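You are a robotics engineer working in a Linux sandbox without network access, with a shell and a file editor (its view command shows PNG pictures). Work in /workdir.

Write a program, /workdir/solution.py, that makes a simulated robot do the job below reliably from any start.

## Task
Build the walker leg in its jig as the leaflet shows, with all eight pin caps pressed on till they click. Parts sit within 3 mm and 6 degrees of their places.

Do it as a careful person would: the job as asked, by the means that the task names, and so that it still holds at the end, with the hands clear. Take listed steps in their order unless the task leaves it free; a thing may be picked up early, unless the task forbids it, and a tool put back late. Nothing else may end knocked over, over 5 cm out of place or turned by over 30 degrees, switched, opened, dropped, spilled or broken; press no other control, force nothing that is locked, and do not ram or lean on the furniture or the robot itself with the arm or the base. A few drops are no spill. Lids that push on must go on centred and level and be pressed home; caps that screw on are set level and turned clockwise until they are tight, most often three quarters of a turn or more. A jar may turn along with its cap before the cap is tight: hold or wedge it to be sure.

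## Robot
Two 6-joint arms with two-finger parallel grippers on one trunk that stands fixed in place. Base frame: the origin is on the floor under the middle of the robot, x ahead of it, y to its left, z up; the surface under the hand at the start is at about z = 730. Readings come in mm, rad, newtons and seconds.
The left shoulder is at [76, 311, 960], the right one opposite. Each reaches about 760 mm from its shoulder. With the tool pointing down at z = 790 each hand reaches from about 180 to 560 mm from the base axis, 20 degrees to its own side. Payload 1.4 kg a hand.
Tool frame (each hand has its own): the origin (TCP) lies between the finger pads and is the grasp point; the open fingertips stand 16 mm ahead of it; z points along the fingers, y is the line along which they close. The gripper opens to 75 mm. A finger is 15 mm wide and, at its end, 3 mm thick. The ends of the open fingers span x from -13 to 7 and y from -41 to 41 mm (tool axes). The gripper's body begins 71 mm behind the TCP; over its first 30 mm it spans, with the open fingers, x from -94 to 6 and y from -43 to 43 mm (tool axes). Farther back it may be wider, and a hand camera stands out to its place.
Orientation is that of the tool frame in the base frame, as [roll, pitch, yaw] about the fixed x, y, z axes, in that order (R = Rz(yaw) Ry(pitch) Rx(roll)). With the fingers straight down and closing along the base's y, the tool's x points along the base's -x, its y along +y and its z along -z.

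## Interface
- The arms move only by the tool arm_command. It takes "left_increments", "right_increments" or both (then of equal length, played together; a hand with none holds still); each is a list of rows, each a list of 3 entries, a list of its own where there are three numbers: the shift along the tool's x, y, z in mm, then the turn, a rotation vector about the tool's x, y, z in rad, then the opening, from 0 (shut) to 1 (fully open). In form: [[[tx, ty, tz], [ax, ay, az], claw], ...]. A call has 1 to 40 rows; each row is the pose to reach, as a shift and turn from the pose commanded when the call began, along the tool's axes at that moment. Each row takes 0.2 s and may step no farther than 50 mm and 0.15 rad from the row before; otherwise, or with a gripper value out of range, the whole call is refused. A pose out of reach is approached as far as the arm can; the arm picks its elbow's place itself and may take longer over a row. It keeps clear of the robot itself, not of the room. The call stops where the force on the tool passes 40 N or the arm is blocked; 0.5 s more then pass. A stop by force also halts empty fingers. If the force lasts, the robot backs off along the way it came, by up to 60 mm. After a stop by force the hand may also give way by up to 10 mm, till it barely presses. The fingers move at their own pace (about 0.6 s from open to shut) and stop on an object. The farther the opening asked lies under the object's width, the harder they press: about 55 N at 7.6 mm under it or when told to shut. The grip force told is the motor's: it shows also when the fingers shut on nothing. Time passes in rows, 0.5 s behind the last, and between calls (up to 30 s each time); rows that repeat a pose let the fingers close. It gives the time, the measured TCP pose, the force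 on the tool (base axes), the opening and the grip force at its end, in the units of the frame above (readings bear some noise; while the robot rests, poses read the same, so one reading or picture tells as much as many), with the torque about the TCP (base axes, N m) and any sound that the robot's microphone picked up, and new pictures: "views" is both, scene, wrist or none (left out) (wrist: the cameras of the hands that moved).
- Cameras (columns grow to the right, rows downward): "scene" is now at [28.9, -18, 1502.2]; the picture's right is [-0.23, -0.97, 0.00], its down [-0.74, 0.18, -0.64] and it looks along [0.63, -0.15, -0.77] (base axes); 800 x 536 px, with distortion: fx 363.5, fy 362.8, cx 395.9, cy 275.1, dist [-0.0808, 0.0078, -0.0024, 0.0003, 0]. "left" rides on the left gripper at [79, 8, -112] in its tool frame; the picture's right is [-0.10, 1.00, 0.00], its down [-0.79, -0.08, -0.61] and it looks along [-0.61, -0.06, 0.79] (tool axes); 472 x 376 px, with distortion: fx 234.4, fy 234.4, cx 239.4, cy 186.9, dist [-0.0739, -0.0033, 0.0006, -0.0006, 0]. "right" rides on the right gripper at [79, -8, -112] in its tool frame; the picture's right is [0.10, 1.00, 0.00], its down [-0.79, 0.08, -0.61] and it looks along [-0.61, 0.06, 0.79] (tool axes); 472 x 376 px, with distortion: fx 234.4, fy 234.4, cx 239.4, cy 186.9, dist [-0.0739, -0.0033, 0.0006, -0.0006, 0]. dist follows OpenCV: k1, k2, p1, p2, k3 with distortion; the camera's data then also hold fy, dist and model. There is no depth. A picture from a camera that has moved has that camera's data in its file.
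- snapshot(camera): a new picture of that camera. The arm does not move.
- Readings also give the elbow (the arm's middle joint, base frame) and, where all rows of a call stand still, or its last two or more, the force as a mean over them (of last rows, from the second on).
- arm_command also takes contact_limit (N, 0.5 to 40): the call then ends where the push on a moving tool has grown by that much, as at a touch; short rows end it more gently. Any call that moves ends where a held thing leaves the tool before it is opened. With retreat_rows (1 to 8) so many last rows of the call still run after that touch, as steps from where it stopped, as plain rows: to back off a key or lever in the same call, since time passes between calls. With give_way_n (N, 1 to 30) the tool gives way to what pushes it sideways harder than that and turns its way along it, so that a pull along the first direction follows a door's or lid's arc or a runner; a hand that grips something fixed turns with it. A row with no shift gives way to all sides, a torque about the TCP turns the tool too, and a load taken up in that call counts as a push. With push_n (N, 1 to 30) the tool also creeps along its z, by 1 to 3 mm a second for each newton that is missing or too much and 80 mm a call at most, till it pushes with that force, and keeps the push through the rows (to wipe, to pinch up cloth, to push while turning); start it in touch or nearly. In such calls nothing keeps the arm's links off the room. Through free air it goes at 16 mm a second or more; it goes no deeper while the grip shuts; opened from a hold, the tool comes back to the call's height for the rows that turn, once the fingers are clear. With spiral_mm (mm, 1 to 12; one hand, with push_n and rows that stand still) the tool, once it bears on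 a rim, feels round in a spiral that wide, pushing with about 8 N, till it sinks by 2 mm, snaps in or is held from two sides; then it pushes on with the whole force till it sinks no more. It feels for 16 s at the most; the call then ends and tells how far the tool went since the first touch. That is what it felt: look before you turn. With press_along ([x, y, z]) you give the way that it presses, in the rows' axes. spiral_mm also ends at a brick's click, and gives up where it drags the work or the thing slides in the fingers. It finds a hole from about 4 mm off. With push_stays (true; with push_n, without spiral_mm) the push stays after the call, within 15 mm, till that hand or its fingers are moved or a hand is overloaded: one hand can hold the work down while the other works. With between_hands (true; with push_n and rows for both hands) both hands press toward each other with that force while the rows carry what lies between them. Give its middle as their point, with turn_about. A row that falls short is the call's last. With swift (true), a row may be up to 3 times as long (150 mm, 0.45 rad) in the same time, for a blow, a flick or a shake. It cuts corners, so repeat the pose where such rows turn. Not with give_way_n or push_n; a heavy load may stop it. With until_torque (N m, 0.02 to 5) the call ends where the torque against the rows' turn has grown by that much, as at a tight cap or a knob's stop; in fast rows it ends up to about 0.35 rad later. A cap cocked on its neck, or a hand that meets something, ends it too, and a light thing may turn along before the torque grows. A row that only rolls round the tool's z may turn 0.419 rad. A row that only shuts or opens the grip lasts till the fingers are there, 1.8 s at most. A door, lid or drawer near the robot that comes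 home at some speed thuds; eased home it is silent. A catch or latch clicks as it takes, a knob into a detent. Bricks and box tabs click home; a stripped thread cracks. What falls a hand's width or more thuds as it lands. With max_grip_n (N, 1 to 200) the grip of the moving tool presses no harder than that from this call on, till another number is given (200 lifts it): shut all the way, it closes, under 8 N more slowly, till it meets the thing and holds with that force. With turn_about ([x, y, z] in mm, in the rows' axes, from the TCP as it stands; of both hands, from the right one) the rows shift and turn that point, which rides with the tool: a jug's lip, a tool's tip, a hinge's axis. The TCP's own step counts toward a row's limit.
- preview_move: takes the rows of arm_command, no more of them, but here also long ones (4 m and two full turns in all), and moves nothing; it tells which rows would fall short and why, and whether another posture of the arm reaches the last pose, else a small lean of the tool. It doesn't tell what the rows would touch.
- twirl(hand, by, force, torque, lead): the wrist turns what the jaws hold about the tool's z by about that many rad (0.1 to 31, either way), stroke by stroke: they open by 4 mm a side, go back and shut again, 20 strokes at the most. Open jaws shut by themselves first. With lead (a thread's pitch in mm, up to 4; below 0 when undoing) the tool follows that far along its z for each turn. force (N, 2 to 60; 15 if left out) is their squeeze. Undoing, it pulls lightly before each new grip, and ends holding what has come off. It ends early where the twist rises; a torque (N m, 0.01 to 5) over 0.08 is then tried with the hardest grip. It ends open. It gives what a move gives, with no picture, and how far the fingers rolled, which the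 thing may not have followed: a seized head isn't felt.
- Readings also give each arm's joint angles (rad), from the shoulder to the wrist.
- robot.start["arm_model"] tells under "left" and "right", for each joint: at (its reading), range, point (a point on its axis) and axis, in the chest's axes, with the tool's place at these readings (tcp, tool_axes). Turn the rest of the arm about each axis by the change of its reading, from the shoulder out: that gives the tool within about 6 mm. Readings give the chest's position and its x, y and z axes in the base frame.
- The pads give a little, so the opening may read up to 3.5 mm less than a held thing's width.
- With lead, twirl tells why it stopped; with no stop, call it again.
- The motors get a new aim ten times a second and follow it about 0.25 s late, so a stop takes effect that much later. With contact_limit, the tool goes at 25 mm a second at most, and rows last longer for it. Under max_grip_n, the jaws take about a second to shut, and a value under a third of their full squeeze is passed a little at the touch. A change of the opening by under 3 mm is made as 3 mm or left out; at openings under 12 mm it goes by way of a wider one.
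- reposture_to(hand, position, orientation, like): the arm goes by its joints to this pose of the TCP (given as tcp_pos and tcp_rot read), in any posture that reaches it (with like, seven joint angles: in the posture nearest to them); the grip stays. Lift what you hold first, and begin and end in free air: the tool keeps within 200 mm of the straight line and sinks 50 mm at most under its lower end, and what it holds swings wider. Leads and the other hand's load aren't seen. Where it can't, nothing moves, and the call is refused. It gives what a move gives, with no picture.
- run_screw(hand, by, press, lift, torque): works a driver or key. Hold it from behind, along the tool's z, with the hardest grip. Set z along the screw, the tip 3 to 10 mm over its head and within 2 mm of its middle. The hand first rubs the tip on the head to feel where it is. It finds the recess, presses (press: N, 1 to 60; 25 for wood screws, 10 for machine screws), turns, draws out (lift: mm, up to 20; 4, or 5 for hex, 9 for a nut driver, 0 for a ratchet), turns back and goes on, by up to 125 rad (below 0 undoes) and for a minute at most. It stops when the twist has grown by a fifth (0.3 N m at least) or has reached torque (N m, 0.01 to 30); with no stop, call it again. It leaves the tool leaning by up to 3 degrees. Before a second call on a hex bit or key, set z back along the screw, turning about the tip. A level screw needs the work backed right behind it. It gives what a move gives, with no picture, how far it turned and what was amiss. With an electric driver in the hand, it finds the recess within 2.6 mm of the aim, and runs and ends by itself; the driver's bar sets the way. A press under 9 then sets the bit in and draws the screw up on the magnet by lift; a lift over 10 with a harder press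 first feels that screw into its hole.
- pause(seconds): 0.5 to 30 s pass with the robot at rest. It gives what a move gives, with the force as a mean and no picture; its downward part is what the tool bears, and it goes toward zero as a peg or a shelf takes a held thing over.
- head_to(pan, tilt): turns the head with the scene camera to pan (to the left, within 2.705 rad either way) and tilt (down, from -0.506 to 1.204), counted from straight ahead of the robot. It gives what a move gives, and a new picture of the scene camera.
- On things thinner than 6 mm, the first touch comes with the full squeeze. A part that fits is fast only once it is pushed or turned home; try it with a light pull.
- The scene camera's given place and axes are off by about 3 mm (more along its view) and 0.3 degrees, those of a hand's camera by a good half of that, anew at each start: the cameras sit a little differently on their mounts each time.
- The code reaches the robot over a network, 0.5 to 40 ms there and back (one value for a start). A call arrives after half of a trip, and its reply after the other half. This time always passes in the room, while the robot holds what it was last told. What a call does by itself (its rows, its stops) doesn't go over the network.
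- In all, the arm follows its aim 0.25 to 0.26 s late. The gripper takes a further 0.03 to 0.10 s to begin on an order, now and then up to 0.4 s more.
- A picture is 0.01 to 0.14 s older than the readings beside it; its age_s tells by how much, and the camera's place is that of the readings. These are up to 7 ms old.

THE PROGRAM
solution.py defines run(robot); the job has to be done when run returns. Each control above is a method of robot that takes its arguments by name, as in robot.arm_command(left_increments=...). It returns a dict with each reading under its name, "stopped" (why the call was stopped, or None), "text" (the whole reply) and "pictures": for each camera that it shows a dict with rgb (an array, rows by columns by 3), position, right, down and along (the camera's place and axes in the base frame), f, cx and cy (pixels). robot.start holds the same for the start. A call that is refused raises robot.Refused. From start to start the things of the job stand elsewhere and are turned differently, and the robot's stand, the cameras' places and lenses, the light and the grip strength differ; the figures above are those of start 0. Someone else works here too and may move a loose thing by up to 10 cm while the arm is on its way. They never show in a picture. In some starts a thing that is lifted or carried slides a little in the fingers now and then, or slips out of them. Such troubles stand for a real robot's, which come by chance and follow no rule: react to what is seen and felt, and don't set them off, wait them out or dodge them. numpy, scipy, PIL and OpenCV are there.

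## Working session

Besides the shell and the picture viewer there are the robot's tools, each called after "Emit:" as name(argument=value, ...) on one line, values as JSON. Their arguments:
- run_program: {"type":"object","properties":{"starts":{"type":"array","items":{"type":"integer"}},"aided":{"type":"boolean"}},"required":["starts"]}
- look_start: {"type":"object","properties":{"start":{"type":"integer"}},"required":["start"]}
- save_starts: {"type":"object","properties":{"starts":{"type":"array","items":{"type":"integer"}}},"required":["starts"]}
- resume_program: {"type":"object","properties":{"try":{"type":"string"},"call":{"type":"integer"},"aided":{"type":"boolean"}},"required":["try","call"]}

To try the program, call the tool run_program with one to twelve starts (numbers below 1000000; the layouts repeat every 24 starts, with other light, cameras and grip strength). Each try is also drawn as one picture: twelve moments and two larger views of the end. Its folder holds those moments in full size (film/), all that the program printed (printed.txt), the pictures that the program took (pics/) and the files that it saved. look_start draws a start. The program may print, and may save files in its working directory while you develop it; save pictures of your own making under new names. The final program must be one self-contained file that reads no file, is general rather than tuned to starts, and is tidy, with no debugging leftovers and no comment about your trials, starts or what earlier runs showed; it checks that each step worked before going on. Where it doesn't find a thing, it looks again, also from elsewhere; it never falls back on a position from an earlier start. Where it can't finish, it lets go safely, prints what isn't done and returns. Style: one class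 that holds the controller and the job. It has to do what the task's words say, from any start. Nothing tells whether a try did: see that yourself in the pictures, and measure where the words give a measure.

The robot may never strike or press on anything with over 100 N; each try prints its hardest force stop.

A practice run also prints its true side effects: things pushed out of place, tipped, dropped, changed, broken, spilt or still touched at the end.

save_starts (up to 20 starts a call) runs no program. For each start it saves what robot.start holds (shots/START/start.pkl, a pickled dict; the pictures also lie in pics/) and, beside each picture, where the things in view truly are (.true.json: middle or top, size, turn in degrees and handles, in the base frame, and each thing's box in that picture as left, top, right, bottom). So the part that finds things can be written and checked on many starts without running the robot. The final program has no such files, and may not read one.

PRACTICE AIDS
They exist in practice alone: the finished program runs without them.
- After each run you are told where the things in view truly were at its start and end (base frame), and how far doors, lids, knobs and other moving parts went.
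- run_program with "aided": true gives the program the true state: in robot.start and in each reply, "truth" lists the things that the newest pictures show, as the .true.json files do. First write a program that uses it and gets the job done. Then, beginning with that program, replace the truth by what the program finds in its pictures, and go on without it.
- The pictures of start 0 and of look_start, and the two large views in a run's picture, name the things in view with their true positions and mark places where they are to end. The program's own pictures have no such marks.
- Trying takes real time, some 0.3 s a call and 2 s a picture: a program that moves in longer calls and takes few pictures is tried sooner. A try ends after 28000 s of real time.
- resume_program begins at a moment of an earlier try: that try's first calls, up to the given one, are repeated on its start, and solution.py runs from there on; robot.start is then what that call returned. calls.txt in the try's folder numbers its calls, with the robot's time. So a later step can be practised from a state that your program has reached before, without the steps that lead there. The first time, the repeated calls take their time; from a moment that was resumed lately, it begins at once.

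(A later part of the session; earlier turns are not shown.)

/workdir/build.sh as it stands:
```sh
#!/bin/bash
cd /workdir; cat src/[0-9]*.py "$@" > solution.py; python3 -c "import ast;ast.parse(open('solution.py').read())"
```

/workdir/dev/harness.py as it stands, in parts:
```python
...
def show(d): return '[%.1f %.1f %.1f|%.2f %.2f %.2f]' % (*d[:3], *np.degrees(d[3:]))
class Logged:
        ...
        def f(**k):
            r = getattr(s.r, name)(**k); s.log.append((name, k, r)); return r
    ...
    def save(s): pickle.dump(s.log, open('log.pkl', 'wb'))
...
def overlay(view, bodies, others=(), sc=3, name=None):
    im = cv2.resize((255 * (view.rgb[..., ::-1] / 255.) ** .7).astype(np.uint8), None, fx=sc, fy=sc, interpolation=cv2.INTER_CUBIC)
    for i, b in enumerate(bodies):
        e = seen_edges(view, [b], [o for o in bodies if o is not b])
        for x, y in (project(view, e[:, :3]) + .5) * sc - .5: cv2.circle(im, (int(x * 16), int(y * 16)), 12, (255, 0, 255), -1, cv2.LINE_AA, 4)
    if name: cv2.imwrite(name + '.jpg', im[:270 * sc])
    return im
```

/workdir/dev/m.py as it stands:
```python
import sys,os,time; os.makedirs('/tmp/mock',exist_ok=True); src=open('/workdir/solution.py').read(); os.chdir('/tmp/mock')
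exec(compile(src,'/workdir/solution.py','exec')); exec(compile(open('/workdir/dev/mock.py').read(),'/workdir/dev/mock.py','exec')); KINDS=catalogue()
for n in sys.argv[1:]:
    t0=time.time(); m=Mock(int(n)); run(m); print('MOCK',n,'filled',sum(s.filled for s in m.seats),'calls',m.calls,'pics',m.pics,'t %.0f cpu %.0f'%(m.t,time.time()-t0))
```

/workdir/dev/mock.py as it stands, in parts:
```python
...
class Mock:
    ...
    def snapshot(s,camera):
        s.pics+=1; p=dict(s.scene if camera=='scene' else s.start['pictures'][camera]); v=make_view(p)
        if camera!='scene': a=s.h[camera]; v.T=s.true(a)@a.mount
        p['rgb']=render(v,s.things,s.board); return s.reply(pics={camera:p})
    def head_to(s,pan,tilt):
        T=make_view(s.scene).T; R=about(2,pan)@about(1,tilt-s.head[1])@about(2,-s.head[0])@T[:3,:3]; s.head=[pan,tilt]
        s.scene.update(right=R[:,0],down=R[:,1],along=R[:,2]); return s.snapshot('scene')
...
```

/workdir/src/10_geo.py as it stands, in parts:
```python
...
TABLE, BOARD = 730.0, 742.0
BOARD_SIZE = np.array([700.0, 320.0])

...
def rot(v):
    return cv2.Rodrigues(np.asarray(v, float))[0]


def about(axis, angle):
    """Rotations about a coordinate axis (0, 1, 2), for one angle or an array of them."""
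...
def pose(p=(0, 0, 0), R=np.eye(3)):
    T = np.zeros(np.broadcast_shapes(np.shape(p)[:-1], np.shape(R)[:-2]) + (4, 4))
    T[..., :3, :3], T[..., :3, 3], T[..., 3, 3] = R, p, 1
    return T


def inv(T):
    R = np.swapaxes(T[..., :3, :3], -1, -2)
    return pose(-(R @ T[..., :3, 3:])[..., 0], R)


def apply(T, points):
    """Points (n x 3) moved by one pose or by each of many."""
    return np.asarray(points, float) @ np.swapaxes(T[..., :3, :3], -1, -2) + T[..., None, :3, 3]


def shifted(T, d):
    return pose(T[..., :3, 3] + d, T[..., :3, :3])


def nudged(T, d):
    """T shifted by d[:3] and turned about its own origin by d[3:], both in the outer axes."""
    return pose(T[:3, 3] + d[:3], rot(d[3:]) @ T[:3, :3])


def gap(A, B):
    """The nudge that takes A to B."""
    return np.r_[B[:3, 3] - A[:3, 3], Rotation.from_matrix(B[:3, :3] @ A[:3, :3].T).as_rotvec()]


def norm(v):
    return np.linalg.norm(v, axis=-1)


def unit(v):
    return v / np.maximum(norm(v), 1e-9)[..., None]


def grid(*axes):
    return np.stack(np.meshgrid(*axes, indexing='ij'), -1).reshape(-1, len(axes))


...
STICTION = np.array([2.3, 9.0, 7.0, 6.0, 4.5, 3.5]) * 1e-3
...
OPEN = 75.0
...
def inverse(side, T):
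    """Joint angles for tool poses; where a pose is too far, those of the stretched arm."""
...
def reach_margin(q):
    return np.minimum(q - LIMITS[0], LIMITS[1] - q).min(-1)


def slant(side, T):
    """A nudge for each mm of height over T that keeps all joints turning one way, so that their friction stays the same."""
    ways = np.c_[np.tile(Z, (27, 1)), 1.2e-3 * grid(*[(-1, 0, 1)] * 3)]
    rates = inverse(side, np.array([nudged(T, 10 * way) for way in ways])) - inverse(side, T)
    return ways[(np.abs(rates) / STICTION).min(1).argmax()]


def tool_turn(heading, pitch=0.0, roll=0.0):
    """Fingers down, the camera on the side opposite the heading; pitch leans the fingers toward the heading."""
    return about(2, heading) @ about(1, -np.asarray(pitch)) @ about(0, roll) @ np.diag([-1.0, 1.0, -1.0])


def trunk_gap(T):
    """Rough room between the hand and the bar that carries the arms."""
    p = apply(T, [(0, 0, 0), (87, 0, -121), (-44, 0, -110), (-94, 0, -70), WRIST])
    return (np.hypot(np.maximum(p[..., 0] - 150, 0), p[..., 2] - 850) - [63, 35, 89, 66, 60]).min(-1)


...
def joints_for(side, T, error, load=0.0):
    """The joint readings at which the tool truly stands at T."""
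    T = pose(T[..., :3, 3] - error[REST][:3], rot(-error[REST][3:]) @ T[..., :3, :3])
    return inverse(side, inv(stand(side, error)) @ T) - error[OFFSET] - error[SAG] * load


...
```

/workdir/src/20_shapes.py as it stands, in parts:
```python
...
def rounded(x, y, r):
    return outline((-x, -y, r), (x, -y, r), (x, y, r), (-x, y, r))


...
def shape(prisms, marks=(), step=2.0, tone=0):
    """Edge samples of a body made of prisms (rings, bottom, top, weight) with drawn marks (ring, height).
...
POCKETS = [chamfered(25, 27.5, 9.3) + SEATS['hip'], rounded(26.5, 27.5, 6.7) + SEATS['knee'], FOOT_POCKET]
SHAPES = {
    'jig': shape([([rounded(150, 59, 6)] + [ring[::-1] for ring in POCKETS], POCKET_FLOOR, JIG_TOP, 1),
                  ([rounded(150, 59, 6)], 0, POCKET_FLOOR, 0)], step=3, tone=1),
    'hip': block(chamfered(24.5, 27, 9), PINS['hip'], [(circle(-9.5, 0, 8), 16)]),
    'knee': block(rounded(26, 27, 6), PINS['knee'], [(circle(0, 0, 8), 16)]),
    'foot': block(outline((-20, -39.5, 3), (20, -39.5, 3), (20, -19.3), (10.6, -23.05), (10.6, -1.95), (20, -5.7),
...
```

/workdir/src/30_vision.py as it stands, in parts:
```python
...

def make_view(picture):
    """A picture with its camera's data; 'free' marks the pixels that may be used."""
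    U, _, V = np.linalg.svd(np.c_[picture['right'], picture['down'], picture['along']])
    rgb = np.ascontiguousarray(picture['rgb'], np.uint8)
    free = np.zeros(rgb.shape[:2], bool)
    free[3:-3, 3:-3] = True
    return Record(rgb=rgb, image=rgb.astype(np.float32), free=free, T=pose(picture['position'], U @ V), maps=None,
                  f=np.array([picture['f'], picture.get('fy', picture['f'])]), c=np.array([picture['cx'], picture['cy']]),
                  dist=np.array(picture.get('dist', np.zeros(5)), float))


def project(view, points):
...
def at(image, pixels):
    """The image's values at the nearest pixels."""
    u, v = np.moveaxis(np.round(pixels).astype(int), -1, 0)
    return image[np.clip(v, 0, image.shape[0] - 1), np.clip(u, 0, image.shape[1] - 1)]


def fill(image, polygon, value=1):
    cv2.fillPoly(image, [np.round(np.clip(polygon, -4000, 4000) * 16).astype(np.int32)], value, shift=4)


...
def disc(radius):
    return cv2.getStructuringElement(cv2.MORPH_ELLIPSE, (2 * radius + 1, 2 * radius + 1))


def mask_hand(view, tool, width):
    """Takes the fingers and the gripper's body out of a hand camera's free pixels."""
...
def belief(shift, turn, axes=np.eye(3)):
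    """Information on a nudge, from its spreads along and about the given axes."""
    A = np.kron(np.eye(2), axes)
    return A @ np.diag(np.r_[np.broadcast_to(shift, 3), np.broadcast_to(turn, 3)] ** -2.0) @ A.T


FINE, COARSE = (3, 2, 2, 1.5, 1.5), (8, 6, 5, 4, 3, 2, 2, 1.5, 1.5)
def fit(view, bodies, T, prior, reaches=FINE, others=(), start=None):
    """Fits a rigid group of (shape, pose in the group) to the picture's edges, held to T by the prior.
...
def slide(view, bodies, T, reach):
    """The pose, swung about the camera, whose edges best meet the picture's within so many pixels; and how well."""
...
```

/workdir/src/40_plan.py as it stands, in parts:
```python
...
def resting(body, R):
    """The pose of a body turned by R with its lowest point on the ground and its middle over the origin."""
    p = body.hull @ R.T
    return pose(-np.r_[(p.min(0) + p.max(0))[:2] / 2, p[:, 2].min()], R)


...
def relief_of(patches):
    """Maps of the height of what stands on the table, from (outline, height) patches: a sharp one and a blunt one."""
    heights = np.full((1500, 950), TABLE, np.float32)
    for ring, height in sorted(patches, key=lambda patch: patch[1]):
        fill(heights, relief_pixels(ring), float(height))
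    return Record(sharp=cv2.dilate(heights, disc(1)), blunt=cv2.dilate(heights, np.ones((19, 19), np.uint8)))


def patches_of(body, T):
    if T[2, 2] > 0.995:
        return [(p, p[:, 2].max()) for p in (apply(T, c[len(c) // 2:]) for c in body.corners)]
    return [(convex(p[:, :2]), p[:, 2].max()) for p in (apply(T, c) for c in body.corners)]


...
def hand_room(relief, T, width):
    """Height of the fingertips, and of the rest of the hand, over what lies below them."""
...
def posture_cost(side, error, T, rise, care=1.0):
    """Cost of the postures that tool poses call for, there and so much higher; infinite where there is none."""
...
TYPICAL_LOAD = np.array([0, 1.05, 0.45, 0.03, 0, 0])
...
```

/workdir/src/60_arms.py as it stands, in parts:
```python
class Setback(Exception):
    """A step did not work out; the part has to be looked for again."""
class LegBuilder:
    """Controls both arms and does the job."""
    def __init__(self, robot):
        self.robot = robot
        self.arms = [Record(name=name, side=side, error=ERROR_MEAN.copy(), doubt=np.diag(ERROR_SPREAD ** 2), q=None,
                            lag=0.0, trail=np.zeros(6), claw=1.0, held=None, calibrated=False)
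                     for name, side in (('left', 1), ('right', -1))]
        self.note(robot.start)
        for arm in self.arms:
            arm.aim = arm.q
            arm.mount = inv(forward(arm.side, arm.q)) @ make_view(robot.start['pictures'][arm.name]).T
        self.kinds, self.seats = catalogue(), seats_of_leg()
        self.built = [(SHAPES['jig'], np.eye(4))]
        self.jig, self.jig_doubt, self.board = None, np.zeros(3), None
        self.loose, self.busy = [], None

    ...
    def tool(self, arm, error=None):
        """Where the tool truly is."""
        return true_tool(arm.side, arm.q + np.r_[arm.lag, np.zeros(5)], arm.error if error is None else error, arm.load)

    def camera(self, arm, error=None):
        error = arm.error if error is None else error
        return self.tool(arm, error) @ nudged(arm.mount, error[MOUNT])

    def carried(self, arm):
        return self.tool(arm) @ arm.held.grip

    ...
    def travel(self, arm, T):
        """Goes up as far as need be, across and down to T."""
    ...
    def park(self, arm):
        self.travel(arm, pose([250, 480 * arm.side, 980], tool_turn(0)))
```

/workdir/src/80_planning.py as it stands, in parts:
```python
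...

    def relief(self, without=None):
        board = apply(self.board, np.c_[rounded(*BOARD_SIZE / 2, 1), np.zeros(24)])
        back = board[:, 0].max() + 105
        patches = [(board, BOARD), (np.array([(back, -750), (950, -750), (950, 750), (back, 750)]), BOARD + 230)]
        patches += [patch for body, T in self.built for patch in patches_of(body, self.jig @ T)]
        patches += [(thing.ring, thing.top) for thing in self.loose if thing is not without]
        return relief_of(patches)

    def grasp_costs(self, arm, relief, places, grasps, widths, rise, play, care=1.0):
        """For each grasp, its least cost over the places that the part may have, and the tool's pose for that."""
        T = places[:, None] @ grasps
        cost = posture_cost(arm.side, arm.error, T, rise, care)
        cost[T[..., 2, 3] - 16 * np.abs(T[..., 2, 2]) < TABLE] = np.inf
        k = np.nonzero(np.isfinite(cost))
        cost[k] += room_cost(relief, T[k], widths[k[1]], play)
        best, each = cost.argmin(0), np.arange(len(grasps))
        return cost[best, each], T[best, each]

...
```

View /tmp/m.png

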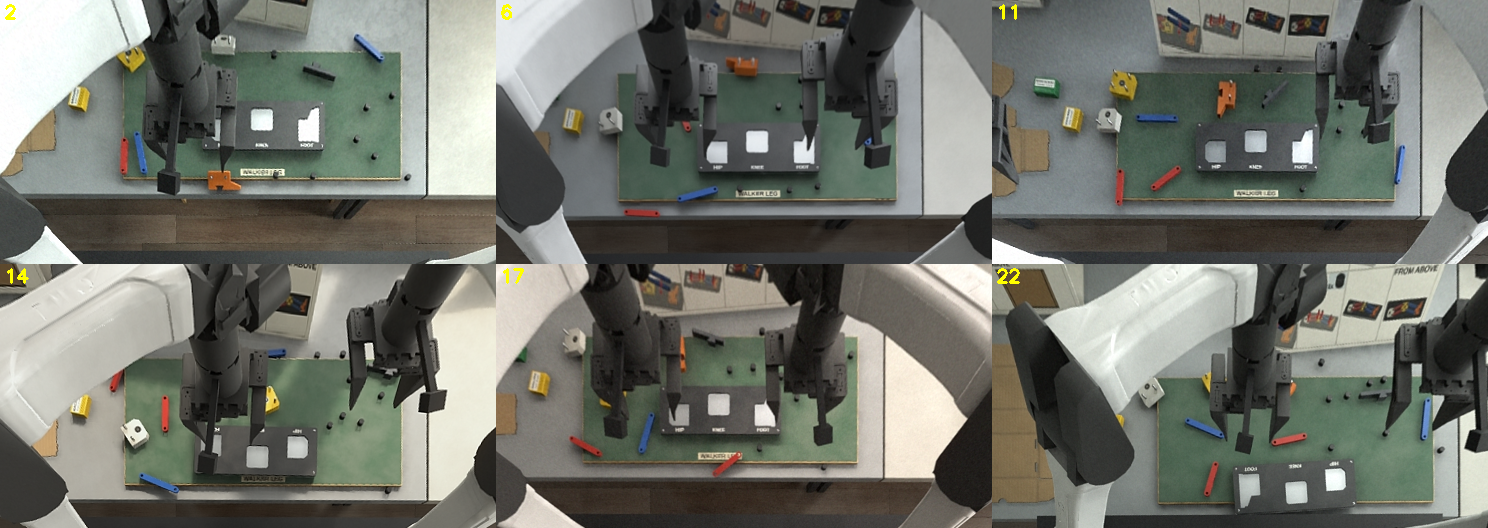

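```bash
cd /workdir && cp -r src src_old_ctx3 && cat > src/45_survey.py <<'E'


# ---------------------------------------------------------------- finding things on the table

CELL = 2.0
CELLS = grid(np.arange(130, 860, CELL), np.arange(-750, 750, CELL)).reshape(-1, 750, 2)
HUES = {'knee': (0.36, 0.17), 'foot': (0.08, 0.14), 'thigh': (-0.38, 0.17), 'shin': (np.pi, 0.4)}
FOOTPRINTS = {'hip': (42, 42), 'knee': (42, 42), 'foot': (54, 30), 'sole': (70, 10), 'thigh': (76, 9), 'shin': (90, 9)}


def tints(rgb):
    """Brightness, greenness and warmth of colours, on a logarithmic scale."""
    return np.log(np.float32(rgb) + 8) @ np.float32([(1 / 3, -0.5, 1), (1 / 3, 1, 0), (1 / 3, -0.5, -1)])


def ramp(value, low, high):
    return np.clip((value - low) / (high - low), 0, 1)


def likeness(tint, name):
    """How well tints agree with the colour of a kind of part."""
    vivid = norm(tint[..., 1:])
    if name not in HUES:
        return ramp(vivid, 0.45, 0.25)
    hue, spread = HUES[name]
    off = np.angle((tint[..., 2] + 1j * tint[..., 1]) * np.exp(-1j * hue))
    return ramp(vivid, 0.3, 0.7) * np.exp(-0.5 * (off / spread) ** 2)


def greenness(tint):
    return ramp(tint[..., 1], 0.07, 0.14) * (np.abs(tint[..., 2]) < 0.4)


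def window(xy, reach):
    """The cells about a place."""
    (i, j), n = ((xy - CELLS[0, 0]) / CELL).astype(int), int(reach / CELL)
    return CELLS[max(i - n, 0):i + n, max(j - n, 0):j + n]


def from_above(view, cells, z):
    """The picture's tints over the cells at a height, which cells it shows, and their pixels."""
    points = np.dstack([cells, np.full(cells.shape[:2], z)])
    pixels = np.float32(project(view, points))
    shown = at(view.free, pixels) & (unit(points - view.T[:3, 3]) @ view.T[:3, 2] > 0.58)
    return tints(cv2.remap(view.rgb, pixels, None, cv2.INTER_LINEAR)), shown, pixels


def beyond(T, size, xy):
    """How far places lie beyond the sides of a rectangle about a pose, along each of its axes."""
    return np.abs((xy - T[:2, 3]) @ T[:2, :2]) - np.divide(size, 2)


def stencil(size, yaw):
    reach = np.ceil(norm(np.array(size)) / 2 / CELL) * CELL
    line = np.arange(-reach, reach + 1, CELL)
    return np.float32(ramp(-beyond(pose(R=about(2, yaw)), size, grid(line, line)), -CELL / 2, CELL / 2).prod(-1)).reshape(len(line), -1)


def best_rectangle(weights, size, z):
    """The pose of the rectangle that covers the most weight, and the mean weight under it."""
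    def best(yaws):
        sums = [cv2.filter2D(np.float32(weights), -1, stencil(size, yaw), borderType=cv2.BORDER_CONSTANT) for yaw in yaws]
        k = np.argmax([s.max() for s in sums])
        return yaws[k], sums[k]

    yaw, sums = best(best(np.arange(0, np.pi, np.pi / 18))[0] + np.linspace(-0.1, 0.1, 17))
    return pose((*CELLS[sums > sums.max() - 0.5].mean(0), z), about(2, yaw)), sums.max() * CELL ** 2 / np.prod(size)


def levelled(T, z):
    return pose((*T[:2, 3], z), about(2, np.arctan2(T[1, 0], T[0, 0])))


def find_board(view):
    tint, shown, _ = from_above(view, CELLS, BOARD)
    board, share = best_rectangle((greenness(tint) - 0.3) * shown, BOARD_SIZE, BOARD)
    return board if share > 0.15 else None


def find_jig(view, board, built):
    """The jig's pose as the head camera shows it, or None."""
    tint, shown, _ = from_above(view, CELLS, BOARD + 10)
    weights = np.where((beyond(board, BOARD_SIZE, CELLS).max(-1) < 0) & shown, 0.6 - greenness(tint), 0)
    T, share = best_rectangle(weights, JIG_SIZE, BOARD)
    prior = belief((5, 5, 0.3), (0.002, 0.002, 0.03))
    found = max((fit(view, built, T @ pose(R=about(2, yaw)), prior, (3, 3) + FINE) for yaw in (0, np.pi)), key=lambda f: f.score)
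    return levelled(found.T, BOARD) if share > 0.25 and found.score > 0.2 else None


def silhouette(view, bodies, grow=0):
    """The pixels that the bodies, each a (shape, pose), cover."""
    mask = np.zeros(view.free.shape, np.uint8)
    for body, T in bodies:
        for corners in body.corners:
            lower, upper = np.split(project(view, apply(T, corners)), 2)
            for polygon in (lower, upper, *np.stack([lower, upper, np.roll(upper, 1, 0), np.roll(lower, 1, 0)], 1)):
                fill(mask, polygon)
    return (cv2.dilate if grow > 0 else cv2.erode)(mask, disc(abs(grow))) > 0


def against_ground(tint, regions):
    """By how much each cell's tint differs from that of the ground about it, within its own region."""
    scale, zero = np.float32([40, 200, 100]), np.float32([0, 128, 128])
    coded, difference = np.uint8(np.clip(tint * scale + zero, 0, 255)), np.zeros_like(tint)
    for region in filter(np.any, regions):
        ground = cv2.medianBlur(np.where(region[..., None], coded, np.uint8(np.median(coded[region], 0))), 51)
        difference[region] = (tint - (ground - zero) / scale)[region]
    return difference


def find_leads(view, cells, board, standing, names):
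    """Places where a picture suggests loose parts of these kinds, the likeliest first."""
    tint, shown, pixels = from_above(view, cells, BOARD + 7)
    shown &= ~at(silhouette(view, standing[1:], 2), pixels)
    on_jig, off_jig = at(silhouette(view, standing[:1], -2), pixels), ~at(silhouette(view, standing[:1], 2), pixels)
    out = beyond(board, BOARD_SIZE, cells).max(-1)
    regions = [shown & off_jig & (out < -10), shown & off_jig & (out > 12) & (out < 110), shown & on_jig]
    lighter, greener, _ = np.moveaxis(against_ground(tint, regions), -1, 0)
    standing_out = {'hip': np.maximum(ramp(lighter, 0.03, 0.2), 0.5 * ramp(-lighter, 0.05, 0.2) * regions[1]),
                    'sole': np.maximum(ramp(-lighter, 0.1, 0.4), ramp(-greener, 0.05, 0.13) * ramp(lighter, 0.25, 0.05))}
    leads = []
    for name in names:
        if name == 'cap':
            light = cv2.GaussianBlur(tint[..., 0], (0, 0), 1.3)
            ring = np.sort([np.roll(light, np.round(7.5 * about(2, a)[:2, 0]).astype(int), (0, 1)) for a in np.arange(12) * np.pi / 6], 0)
            score = (np.minimum(ring[1] - light, 0.7) * 1.4 + 0.1 * (ring[6] - light)) * likeness(cv2.blur(tint, (5, 5)), name)
        else:
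            match, size = np.float32(likeness(tint, name) * standing_out.get(name, 1) * shown), FOOTPRINTS[name]
            score = np.full(match.shape, -1.0)
            for yaw in np.arange(0, np.pi, np.pi / (4 if size[1] > 20 else 14)):
                core, near, far = (stencil(np.add(size, grow), yaw) for grow in (0, 26, 44))
                core, near, far = ((cv2.filter2D(match, -1, k), k.sum()) for k in (core, near, far))
                score = np.maximum(score, core[0] / core[1] - 1.5 * (far[0] - near[0]) / (far[1] - near[1]))
        score = score * shown * ramp(out, 140, 50)
        for _ in range(16 if name == 'cap' else 5):
            i = np.unravel_index(score.argmax(), score.shape)
            if score[i] > 0.13:
                leads.append(Record(name=name, xy=cells[i], score=score[i]))
            score[norm(cells - cells[i]) < (13 if name == 'cap' else 30)] = 0
    return sorted(leads, key=lambda lead: -lead.score)


def ways_to_lie(kind, R, xy, platforms):
    """How a part turned by R may lie about a place: flat on a platform, flat beside it or tipped over an edge of it.

    A platform is (pose, size, height of its top, height of the ground). Gives attitudes, heights and beliefs.
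    """
    for T, size, top, ground in platforms:
        out = beyond(T, size, xy)
        if out.max() < 15:
            yield R, top, belief((6, 6, 2), (0.015, 0.015, 0.1))
        if out.max() > -10 and ground == TABLE:
            yield R, ground, belief((6, 6, 2), (0.015, 0.015, 0.1))
        for axis in (0, 1):
            away = T[:3, axis] * np.sign((xy - T[:2, 3]) @ T[:2, axis])
            half = np.ptp(kind.body.hull @ R.T @ away) / 2
            if -15 < out[axis] < half + 10 and out[1 - axis] < 15 and half > 8:
                tilt = np.arcsin(min((top - ground) / (half + np.clip(out[axis], 0.1 * half, 0.9 * half)), 0.6))
                yield rot(tilt * np.cross(Z, away)) @ R, ground, belief((6, 6, 3), (0.05, 0.15, 0.1), np.c_[away, np.cross(Z, away), Z])


def in_line(view, T, centre, point):
    """T shifted, at its height, so that the camera sees its centre in line with a point."""
    eye, centre = view.T[:3, 3], apply(T, [centre])[0]
    return shifted(T, eye + (point - eye) * (centre[2] - eye[2]) / (point[2] - eye[2]) - centre)


def colour_match(view, kind, T):
    """How well the colours within and about a part's outline agree with it."""
    inner, near, far = (silhouette(view, [(kind.body, T)], grow) & view.free for grow in (-2, 2, 5))
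    if not inner.any() or not (far & ~near).any():
        return 0.0
    inner, outer = tints(view.rgb[inner]), tints(view.rgb[far & ~near])
    if kind.name in HUES:
        return ramp(likeness(inner, kind.name).mean() - likeness(outer, kind.name).mean(), 0.1, 0.45)
    darker = np.median(outer[:, 0]) - np.percentile(inner[:, 0], 75 if kind.name == 'hip' else 40)
    shade = {'hip': ramp(darker, 0.45, 0.2), 'sole': ramp(darker, -0.5, -0.25), 'cap': ramp(darker, 0.1, 0.35)}[kind.name]
    return shade * ramp((likeness(inner, kind.name) * (1 - greenness(inner))).mean(), 0.35, 0.7)


def identify(view, kind, xy, rests, platforms, others):
    """The likeliest pose of a part of a kind about a place, as a fit."""
    body, guesses = [(kind.body, np.eye(4))], []
    for rest in rests:
        alike = sum(abs(S[2, :3] @ rest[2, :3] * 0 + rest[2, :3] @ S[:3, :3] @ rest[2, :3] - 1) < 1e-6 for S in kind.symmetries)
        family = []
        for yaw in np.arange(0, 2 * np.pi / alike - 1e-6, min(5 / kind.radius, 0.27)):
            for R, level, prior in ways_to_lie(kind, about(2, yaw) @ rest[:3, :3], xy, platforms):
                T = in_line(view, shifted(resting(kind.body, R), (*xy, level)), kind.centre, np.r_[xy, BOARD + 7])
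                swung, vote = slide(view, body, T, 6 if kind.name == 'cap' else 16)
                family.append(Record(T=in_line(view, T, kind.centre, apply(swung, [kind.centre])[0]), vote=vote, prior=prior,
                                     key=(level, R[2] @ rest[2, :3] > 0.999)))
        for key in {guess.key for guess in family}:
            guesses += sorted((guess for guess in family if guess.key == key), key=lambda guess: -guess.vote)[:2]
    fits = []
    for guess in sorted(guesses, key=lambda guess: -guess.vote)[:8]:
        found = fit(view, body, guess.T, guess.prior, (4, 3) + FINE, others)
        found.edges, found.colour, found.guess = found.score, colour_match(view, kind, found.T), guess
        found.score *= found.colour
        fits.append(found)
    return sorted(fits, key=lambda found: -found.score)
E
python3 - <<'E'
import re
p='/workdir/src/45_survey.py'; s=open(p).read()
s=s.replace("sum(abs(S[2, :3] @ rest[2, :3] * 0 + rest[2, :3] @ S[:3, :3] @ rest[2, :3] - 1) < 1e-6 for S in kind.symmetries)","(kind.symmetries[:, :3, :3] @ rest[2, :3] @ rest[2, :3] > 0.999).sum()")
open(p,'w').write(s)
p='/workdir/src/10_geo.py'; s=open(p).read()
s=s.replace("BOARD_SIZE = np.array([700.0, 320.0])","BOARD_SIZE, JIG_SIZE = np.array([700.0, 320.0]), np.array([300.0, 118.0])")
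s=s.replace('''    ways = np.c_[np.tile(Z, (27, 1)), 1.2e-3 * grid(*[(-1, 0, 1)] * 3)]
    rates = inverse(side, np.array([nudged(T, 10 * way) for way in ways])) - inverse(side, T)
    return ways[(np.abs(rates) / STICTION).min(1).argmax()]''','''    ways = np.c_[np.tile(unit(Z - T[2, 1] * T[:3, 1]), (27, 1)), 1.2e-3 * grid(*[(-1, 0, 1)] * 3)]
    near, far = (inverse(side, np.array([nudged(T, height * way) for way in ways])) for height in (10, 45))
    steady = (np.abs(near - inverse(side, T)) / STICTION).min(1)
    return ways[(steady + 20 * np.minimum(reach_margin(far) - 0.12, 0)).argmax()]''')
open(p,'w').write(s)
p='/workdir/src/20_shapes.py'; s=open(p).read()
s=s.replace("SHAPES = {\n","SHAPES = {\n    'board': shape([([rounded(*BOARD_SIZE / 2, 1)], TABLE - BOARD, 0, 1)], step=5),\n")
open(p,'w').write(s)
E
cat > src/70_seeing.py <<'E'

    # ------------------------------------------------------------ seeing

    def look(self, arm):
        view = make_view(self.robot.snapshot(camera=arm.name)['pictures'][arm.name])
        view.T = self.camera(arm)
        mask_hand(view, self.tool(arm), arm.width)
        return view

    def standing(self):
        return [(body, self.jig @ T) for body, T in self.built]

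    def sight_jig(self, arm, view, search=False):
        """Finds the jig in a hand camera's picture; learns the arm's errors from it, and how the jig has shifted."""
        others = [(arm.held.kind.body, self.carried(arm))] if arm.held else []
        if search:
            starts = [slide(view, self.built, self.jig @ pose(R=about(2, a)), 40)[0] for a in np.radians([-6, -3, 0, 3, 6])]
            found = max((fit(view, self.built, T, belief(15, 0.1), (9, 9) + COARSE, others) for T in starts + [self.jig]), key=lambda f: f.score)
        else:
            found = fit(view, self.built, self.jig, belief(3, 0.015), (5, 4) + FINE, others)
        view.found, view.chi = found, -1  # DEBUG
        if found.score < 0.3 or found.count < 40:
            return False
        seen = inv(view.T) @ found.T

        def jig(state):
            return nudged(self.jig, np.r_[state[30:32], 0, 0, 0, state[32]])

        def miss(state):
            return gap(jig(state), self.camera(arm, state[:30]) @ seen)

        state = before = np.r_[arm.error, 0, 0, 0]
        doubt = np.diag(np.r_[np.zeros(30), self.jig_doubt])
        doubt[:30, :30] = arm.doubt
        for _ in range(3):
            r = miss(state)
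            J = np.array([(miss(state + d) - r) / 1e-5 for d in 1e-5 * np.eye(33)]).T
            S = J @ doubt @ J.T + np.linalg.inv(found.info) * 1.5
            gain = doubt @ J.T @ np.linalg.inv(S)
            r = r + J @ (before - state)
            state = before - gain @ r
        view.chi = r @ np.linalg.solve(S, r)  # DEBUG
        if r @ np.linalg.solve(S, r) > 40:
            return False
        doubt -= gain @ S @ gain.T
        arm.error, arm.doubt, self.jig, self.jig_doubt = state[:30], doubt[:30, :30], jig(state), np.diag(doubt)[30:]
        view.T = self.camera(arm)
        return True

    def vantages(self, arm, target, far):
        """Tool poses from which the hand's camera has a point in clear view from so far, and a cost for each."""
        R = tool_turn(*grid(np.arange(24) * np.pi / 12, np.linspace(-0.4, 0.8, 7), (-0.4, -0.2, 0, 0.2, 0.4)).T)
        T = pose(target - R @ (arm.mount[:3, 3] + far * SIGHT), R)
        cost = posture_cost(arm.side, arm.error, T, 0, 0.3) + ((np.arccos(-R[:, 2] @ SIGHT) - 0.45) / 0.35) ** 2
        cost += np.maximum(40 - trunk_gap(T), 0) / 10
        return T, np.where(np.min(hand_room(self.relief(), T, OPEN), 0) > 22, cost, np.inf)

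    def use(self, arm):
        """Makes an arm the one that works: the other goes out of the way, and its own errors are learnt."""
        if self.busy not in (None, arm):
            self.park(self.busy)
        self.busy = arm
        if not arm.calibrated:
            self.calibrate(arm)

    def calibrate(self, arm):
        """Looks at the jig from far, then in postures that differ as much as may be."""
        centre, arm.claw, sightings = apply(self.jig, [(0, 0, 15)])[0], 1.0, 0
        T, cost = self.vantages(arm, centre, 310)
        poses = [T[cost.argmin()]]
        T, cost = self.vantages(arm, centre, 235)
        T = T[cost < cost.min() + 2.2]
        q = self.joints_of(arm, T) * [1, 1, 1, 1, 1.3, 0.45]
        chosen = [norm(q - q.mean(0)).argmin()]
        for _ in range(6):
            chosen.append(norm(q[:, None] - q[chosen]).min(1).argmax())
        for T in poses + [T[i] for i in chosen[:1] + sorted(chosen[1:], key=lambda i: q[i, 5])]:
            self.travel(arm, T)
            view = self.look(arm)
            ok = self.sight_jig(arm, view, search=True)
            sightings += ok
            self.log('cal %s %d %.2f %d chi %.0f' % (arm.name, ok, view.found.score, view.found.count, view.chi))
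        arm.calibrated = sightings > 3
        if not arm.calibrated:
            raise Setback('the jig was not seen')

    def joints_of(self, arm, T):
        return joints_for(arm.side, T, arm.error, TYPICAL_LOAD)
E
python3 - <<'E'
p='/workdir/src/60_arms.py'; s=open(p).read()
s=s.replace("self.loose, self.busy = [], None","self.loose, self.leads, self.busy = [], [], None")
open(p,'w').write(s)
p='/workdir/src/30_vision.py'; s=open(p).read()
s=s.replace("def make_view(picture):","SIGHT = unit(np.array([-0.36, 0, 0.93]))  # a line of sight that passes the fingers, in the tool's axes\n\n\ndef make_view(picture):")
open(p,'w').write(s)
p='/workdir/src/80_planning.py'; s=open(p).read()
a=s.index("    def relief("); b=s.index("    def grasp_costs")
s=s[:a]+'''    def relief(self, without=None):
        """The heights of all that is known to stand on the table, the leaflet behind the board included."""
        if self.board is None:
            return relief_of([(grid((150, 950), (-750, 750))[[0, 2, 3, 1]], BOARD + 50)])
        bodies = [(SHAPES['board'], self.board), *self.standing(), *[(thing.kind.body, thing.T) for thing in self.loose if thing is not without]]
        patches = [patch for body, T in bodies for patch in patches_of(body, T)]
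        back = max(patches[0][0][:, 0].max() + 45, *[apply(thing.T, thing.kind.body.hull)[:, 0].max() + 18 for thing in self.loose], 0)
        patches += [(grid((back + rise / 5, 950), (-750, 750))[[0, 2, 3, 1]], TABLE + rise + 20) for rise in range(0, 240, 20)]
        return relief_of(patches)

'''+s[b:]
open(p,'w').write(s)
E
cat > dev/x4.py <<'E'
def run(robot):
    robot = Logged(robot); b = LegBuilder(robot); K = b.kinds; data = []
    try:
        for a in b.arms: b.park(a)
        r = robot.head_to(pan=0.0, tilt=1.05); view = make_view(r['pictures']['scene']); tr = r.get('truth') or robot.start['truth']
        b.board = find_board(view); b.jig = find_jig(view, b.board, b.built)
        data.append(dict(view=view, board=b.board, jig=b.jig, truth=tr))
        leads = find_leads(view, CELLS, b.board, b.standing(), list(K))
        spots = [np.array(t['centre'][:2]) for t in tr if t['name'] in NAME] + [l.xy for l in leads if l.name == 'cap' and l.score > .45 and beyond(b.board, BOARD_SIZE, l.xy).max() < 60]
        done = []
        for a in b.arms:
            b.use(a)
            for xy in sorted([p for p in spots if (p[1] > 0) == (a.side > 0)], key=lambda p: np.arctan2((p - b.jig[:2, 3])[1], (p - b.jig[:2, 3])[0])):
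                if any(norm(xy - p) < 50 for p in done): continue
                T, cost = b.vantages(a, np.r_[xy, BOARD + 5], 205)
                cost = cost + 0.4 * np.abs(b.joints_of(a, T) - a.q).max(1)
                if not np.isfinite(cost.min()): print('NO VANTAGE', xy); continue
                try: b.travel(a, T[cost.argmin()])
                except Setback as e: print('SETBACK', e, xy)
                r = robot.snapshot(camera=a.name); view = make_view(r['pictures'][a.name]); view.T = b.camera(a); mask_hand(view, b.tool(a), a.width)
                before = view.T; ok = b.sight_jig(a, view); done.append(xy)
                b.log('see %s cost %.1f jig %d %.2f %d chi %.0f' % (xy, cost.min(), ok, view.found.score, view.found.count, view.chi), gap(before, view.T))
                view.image = view.maps = None
                data.append(dict(view=view, xy=xy, jig=b.jig, truth=r.get('truth'), arm=a.name))
    except Exception: traceback.print_exc()
    pickle.dump([{k: (vars(v) if k == 'view' else v) for k, v in d.items()} for d in data], open('data.pkl', 'wb')); robot.save(); print('.\n' * 30)
E
cat >> dev/harness.py <<'E'
NAME={'hip block':'hip','knee block':'knee','foot block':'foot','foot sole':'sole','thigh link':'thigh','shin link':'shin','pin cap':'cap'}
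def _log(self, tag, d=None, view=None, arm=None):
    print(' ', len(self.robot.log) - 1, tag, '' if d is None else show(d))
    if view is not None: overlay(view, self.standing() + ([(arm.held.kind.body, self.carried(arm))] if arm and arm.held else []), name='o%d' % (len(self.robot.log) - 1))
if 'LegBuilder' in globals(): LegBuilder.log = _log
E
./build.sh dev/harness.py dev/x4.py && time python3 dev/m.py 22 20 | grep -v '^\.$'
```

```text
  5 cal left 1 0.57 679 chi 0 
  7 cal left 1 0.62 425 chi 3 
  9 cal left 1 0.56 701 chi 3 
  11 cal left 1 0.58 628 chi 12 
  13 cal left 1 0.61 560 chi 2 
  15 cal left 1 0.67 455 chi 8 
  17 cal left 1 0.59 553 chi 1 
  19 cal left 1 0.60 571 chi 2 
  22 see [516.  60.] cost 1.8 jig 0 0.00 0 chi -1 [0.0 0.0 0.0|0.00 0.00 0.00]
  24 see [407.  89.] cost 0.2 jig 1 0.43 129 chi 1 [0.2 0.2 -0.0|0.11 -0.11 0.01]
  26 see [500. 227.] cost 0.3 jig 0 0.00 0 chi -1 [0.0 0.0 0.0|0.00 0.00 0.00]
  28 see [279.  73.] cost 0.3 jig 1 0.60 236 chi 2 [-0.3 -0.2 0.3|-0.07 0.05 -0.01]
  31 cal right 1 0.56 676 chi 0 
  33 cal right 1 0.63 566 chi 3 
  35 cal right 1 0.55 570 chi 2 
  37 cal right 1 0.63 434 chi 2 
  39 cal right 1 0.59 480 chi 1 
  42 cal right 1 0.62 472 chi 2 
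  44 cal right 1 0.63 487 chi 1 
  46 cal right 1 0.60 442 chi 6 
  48 see [ 204. -270.] cost 0.6 jig 1 0.62 234 chi 2 [0.6 0.3 0.5|-0.08 -0.08 -0.12]
  50 see [ 346. -498.] cost 0.3 jig 0 0.00 0 chi -1 [0.0 0.0 0.0|0.00 0.00 0.00]
  52 see [ 426. -465.] cost 0.2 jig 0 0.00 0 chi -1 [0.0 0.0 0.0|0.00 0.00 0.00]
  54 see [ 388. -362.] cost 0.2 jig 0 0.00 0 chi -1 [0.0 0.0 0.0|0.00 0.00 0.00]
  56 see [ 488. -374.] cost 0.5 jig 0 0.00 0 chi -1 [0.0 0.0 0.0|0.00 0.00 0.00]
  58 see [ 484. -310.] cost 0.2 jig 0 0.00 0 chi -1 [0.0 0.0 0.0|0.00 0.00 0.00]
  60 see [ 474. -222.] cost 0.3 jig 1 0.40 55 chi 4 [-0.2 1.1 -0.1|0.11 0.07 -0.07]
NO VANTAGE [ 576. -206.]
  62 see [ 377. -123.] cost 0.2 jig 1 0.68 233 chi 4 [-0.1 0.2 -0.0|-0.04 0.08 0.10]
  64 see [ 487. -100.] cost 0.7 jig 1 0.41 46 chi 1 [0.2 -0.3 -0.0|-0.03 -0.01 0.04]
  66 see [190.  -2.] cost 1.2 jig 1 0.60 223 chi 3 [-0.7 0.4 -0.0|-0.04 0.04 0.03]

MOCK 22 filled 0 calls 35 pics 31 t 106 cpu 12
  5 cal left 1 0.54 529 chi 0 
  7 cal left 1 0.60 589 chi 0 
  9 cal left 1 0.65 522 chi 1 
  11 cal left 1 0.57 533 chi 19 
  13 cal left 1 0.64 509 chi 5 
  16 cal left 1 0.53 405 chi 6 
  18 cal left 1 0.61 518 chi 3 
  20 cal left 1 0.60 441 chi 6 
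  22 see [617. 127.] cost 0.3 jig 1 0.65 63 chi 1 [-0.3 0.3 -0.3|0.05 -0.04 -0.02]
  24 see [713. 274.] cost 0.5 jig 0 0.00 0 chi -1 [0.0 0.0 0.0|0.00 0.00 0.00]
  26 see [529. 253.] cost 0.2 jig 0 0.00 0 chi -1 [0.0 0.0 0.0|0.00 0.00 0.00]
  28 see [512. 178.] cost 0.1 jig 1 0.88 45 chi 9 [-0.1 -0.9 0.3|-0.22 0.11 -0.02]
  30 see [397. 225.] cost 0.2 jig 1 0.43 43 chi 1 [-0.0 -0.2 0.1|-0.06 -0.00 -0.01]
  32 see [434.  94.] cost 0.2 jig 1 0.62 277 chi 5 [-1.0 -0.2 -0.3|0.07 0.10 -0.06]
  34 see [353. 110.] cost 0.1 jig 1 0.62 230 chi 1 [-0.4 0.1 -0.0|0.02 -0.03 -0.02]
  37 cal right 1 0.56 568 chi 1 
  39 cal right 1 0.59 469 chi 10 
  41 cal right 1 0.65 488 chi 4 
  43 cal right 1 0.59 509 chi 15 
  45 cal right 1 0.56 547 chi 4 
  48 cal right 1 0.63 462 chi 3 
  50 cal right 1 0.59 442 chi 4 
  52 cal right 1 0.61 467 chi 5 
  54 see [ 368. -190.] cost 0.3 jig 1 0.61 254 chi 3 [0.2 -0.4 -0.1|-0.07 0.10 -0.10]
  56 see [ 434. -182.] cost 0.1 jig 1 0.61 309 chi 2 [-0.0 -0.0 -0.3|0.02 -0.02 -0.08]
  58 see [ 362. -396.] cost 0.2 jig 0 0.00 0 chi -1 [0.0 0.0 0.0|0.00 0.00 0.00]
  60 see [ 468. -278.] cost 0.2 jig 1 0.59 155 chi 13 [-0.4 1.4 -0.0|0.22 0.13 0.14]
  62 see [ 462. -386.] cost 0.1 jig 0 0.00 0 chi -1 [0.0 0.0 0.0|0.00 0.00 0.00]
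  64 see [ 602. -224.] cost 0.3 jig 1 0.52 76 chi 5 [0.1 0.9 -0.4|0.07 0.01 -0.06]
  66 see [ 620. -176.] cost 0.3 jig 1 0.60 198 chi 3 [0.3 0.5 0.2|-0.01 0.10 0.01]
  68 see [ 612. -114.] cost 0.2 jig 1 0.57 283 chi 3 [-0.2 0.1 0.1|0.08 0.02 0.09]
  70 see [586. -54.] cost 0.3 jig 1 0.61 256 chi 5 [0.5 -0.4 0.6|-0.09 -0.00 -0.01]
  72 see [386. -41.] cost 0.2 jig 1 0.60 442 chi 11 [-0.9 0.6 0.0|0.17 0.06 0.13]

MOCK 20 filled 0 calls 38 pics 34 t 107 cpu 12
real	0m27.524s
user	0m29.897s
sys	0m1.985s
```

```bash
cd /workdir && python3 - <<'E'
p='/workdir/src/70_seeing.py'; s=open(p).read()
a=s.index("    def vantages"); b=s.index("    def use(")
s=s[:a]+'''    def vantages(self, arm, target, far):
        """Tool poses from which the hand's camera has a point in clear view from so far or farther, and a cost for each."""
        *turns, extra = grid(np.arange(24) * np.pi / 12, np.linspace(-0.4, 0.8, 7), (-0.4, -0.2, 0, 0.2, 0.4), (0, 45, 100)).T
        R = tool_turn(*turns)
        T = pose(target - R @ arm.mount[:3, 3] - (far + extra)[:, None] * (R @ SIGHT), R)
        cost = posture_cost(arm.side, arm.error, T, 0, 0.3) + ((np.arccos(-R[:, 2] @ SIGHT) - 0.45) / 0.35) ** 2
        cost += np.maximum(40 - trunk_gap(T), 0) / 10 + extra / 25
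        return T, np.where(np.min(hand_room(self.relief(), T, OPEN), 0) > 22, cost, np.inf)

'''+s[b:]
open(p,'w').write(s)
E
./build.sh dev/harness.py dev/x4.py && time python3 dev/m.py 22 | grep -v '^\.$' | grep -c see
```

```text
15
real	0m15.411s
user	0m17.233s
sys	0m1.181s
```

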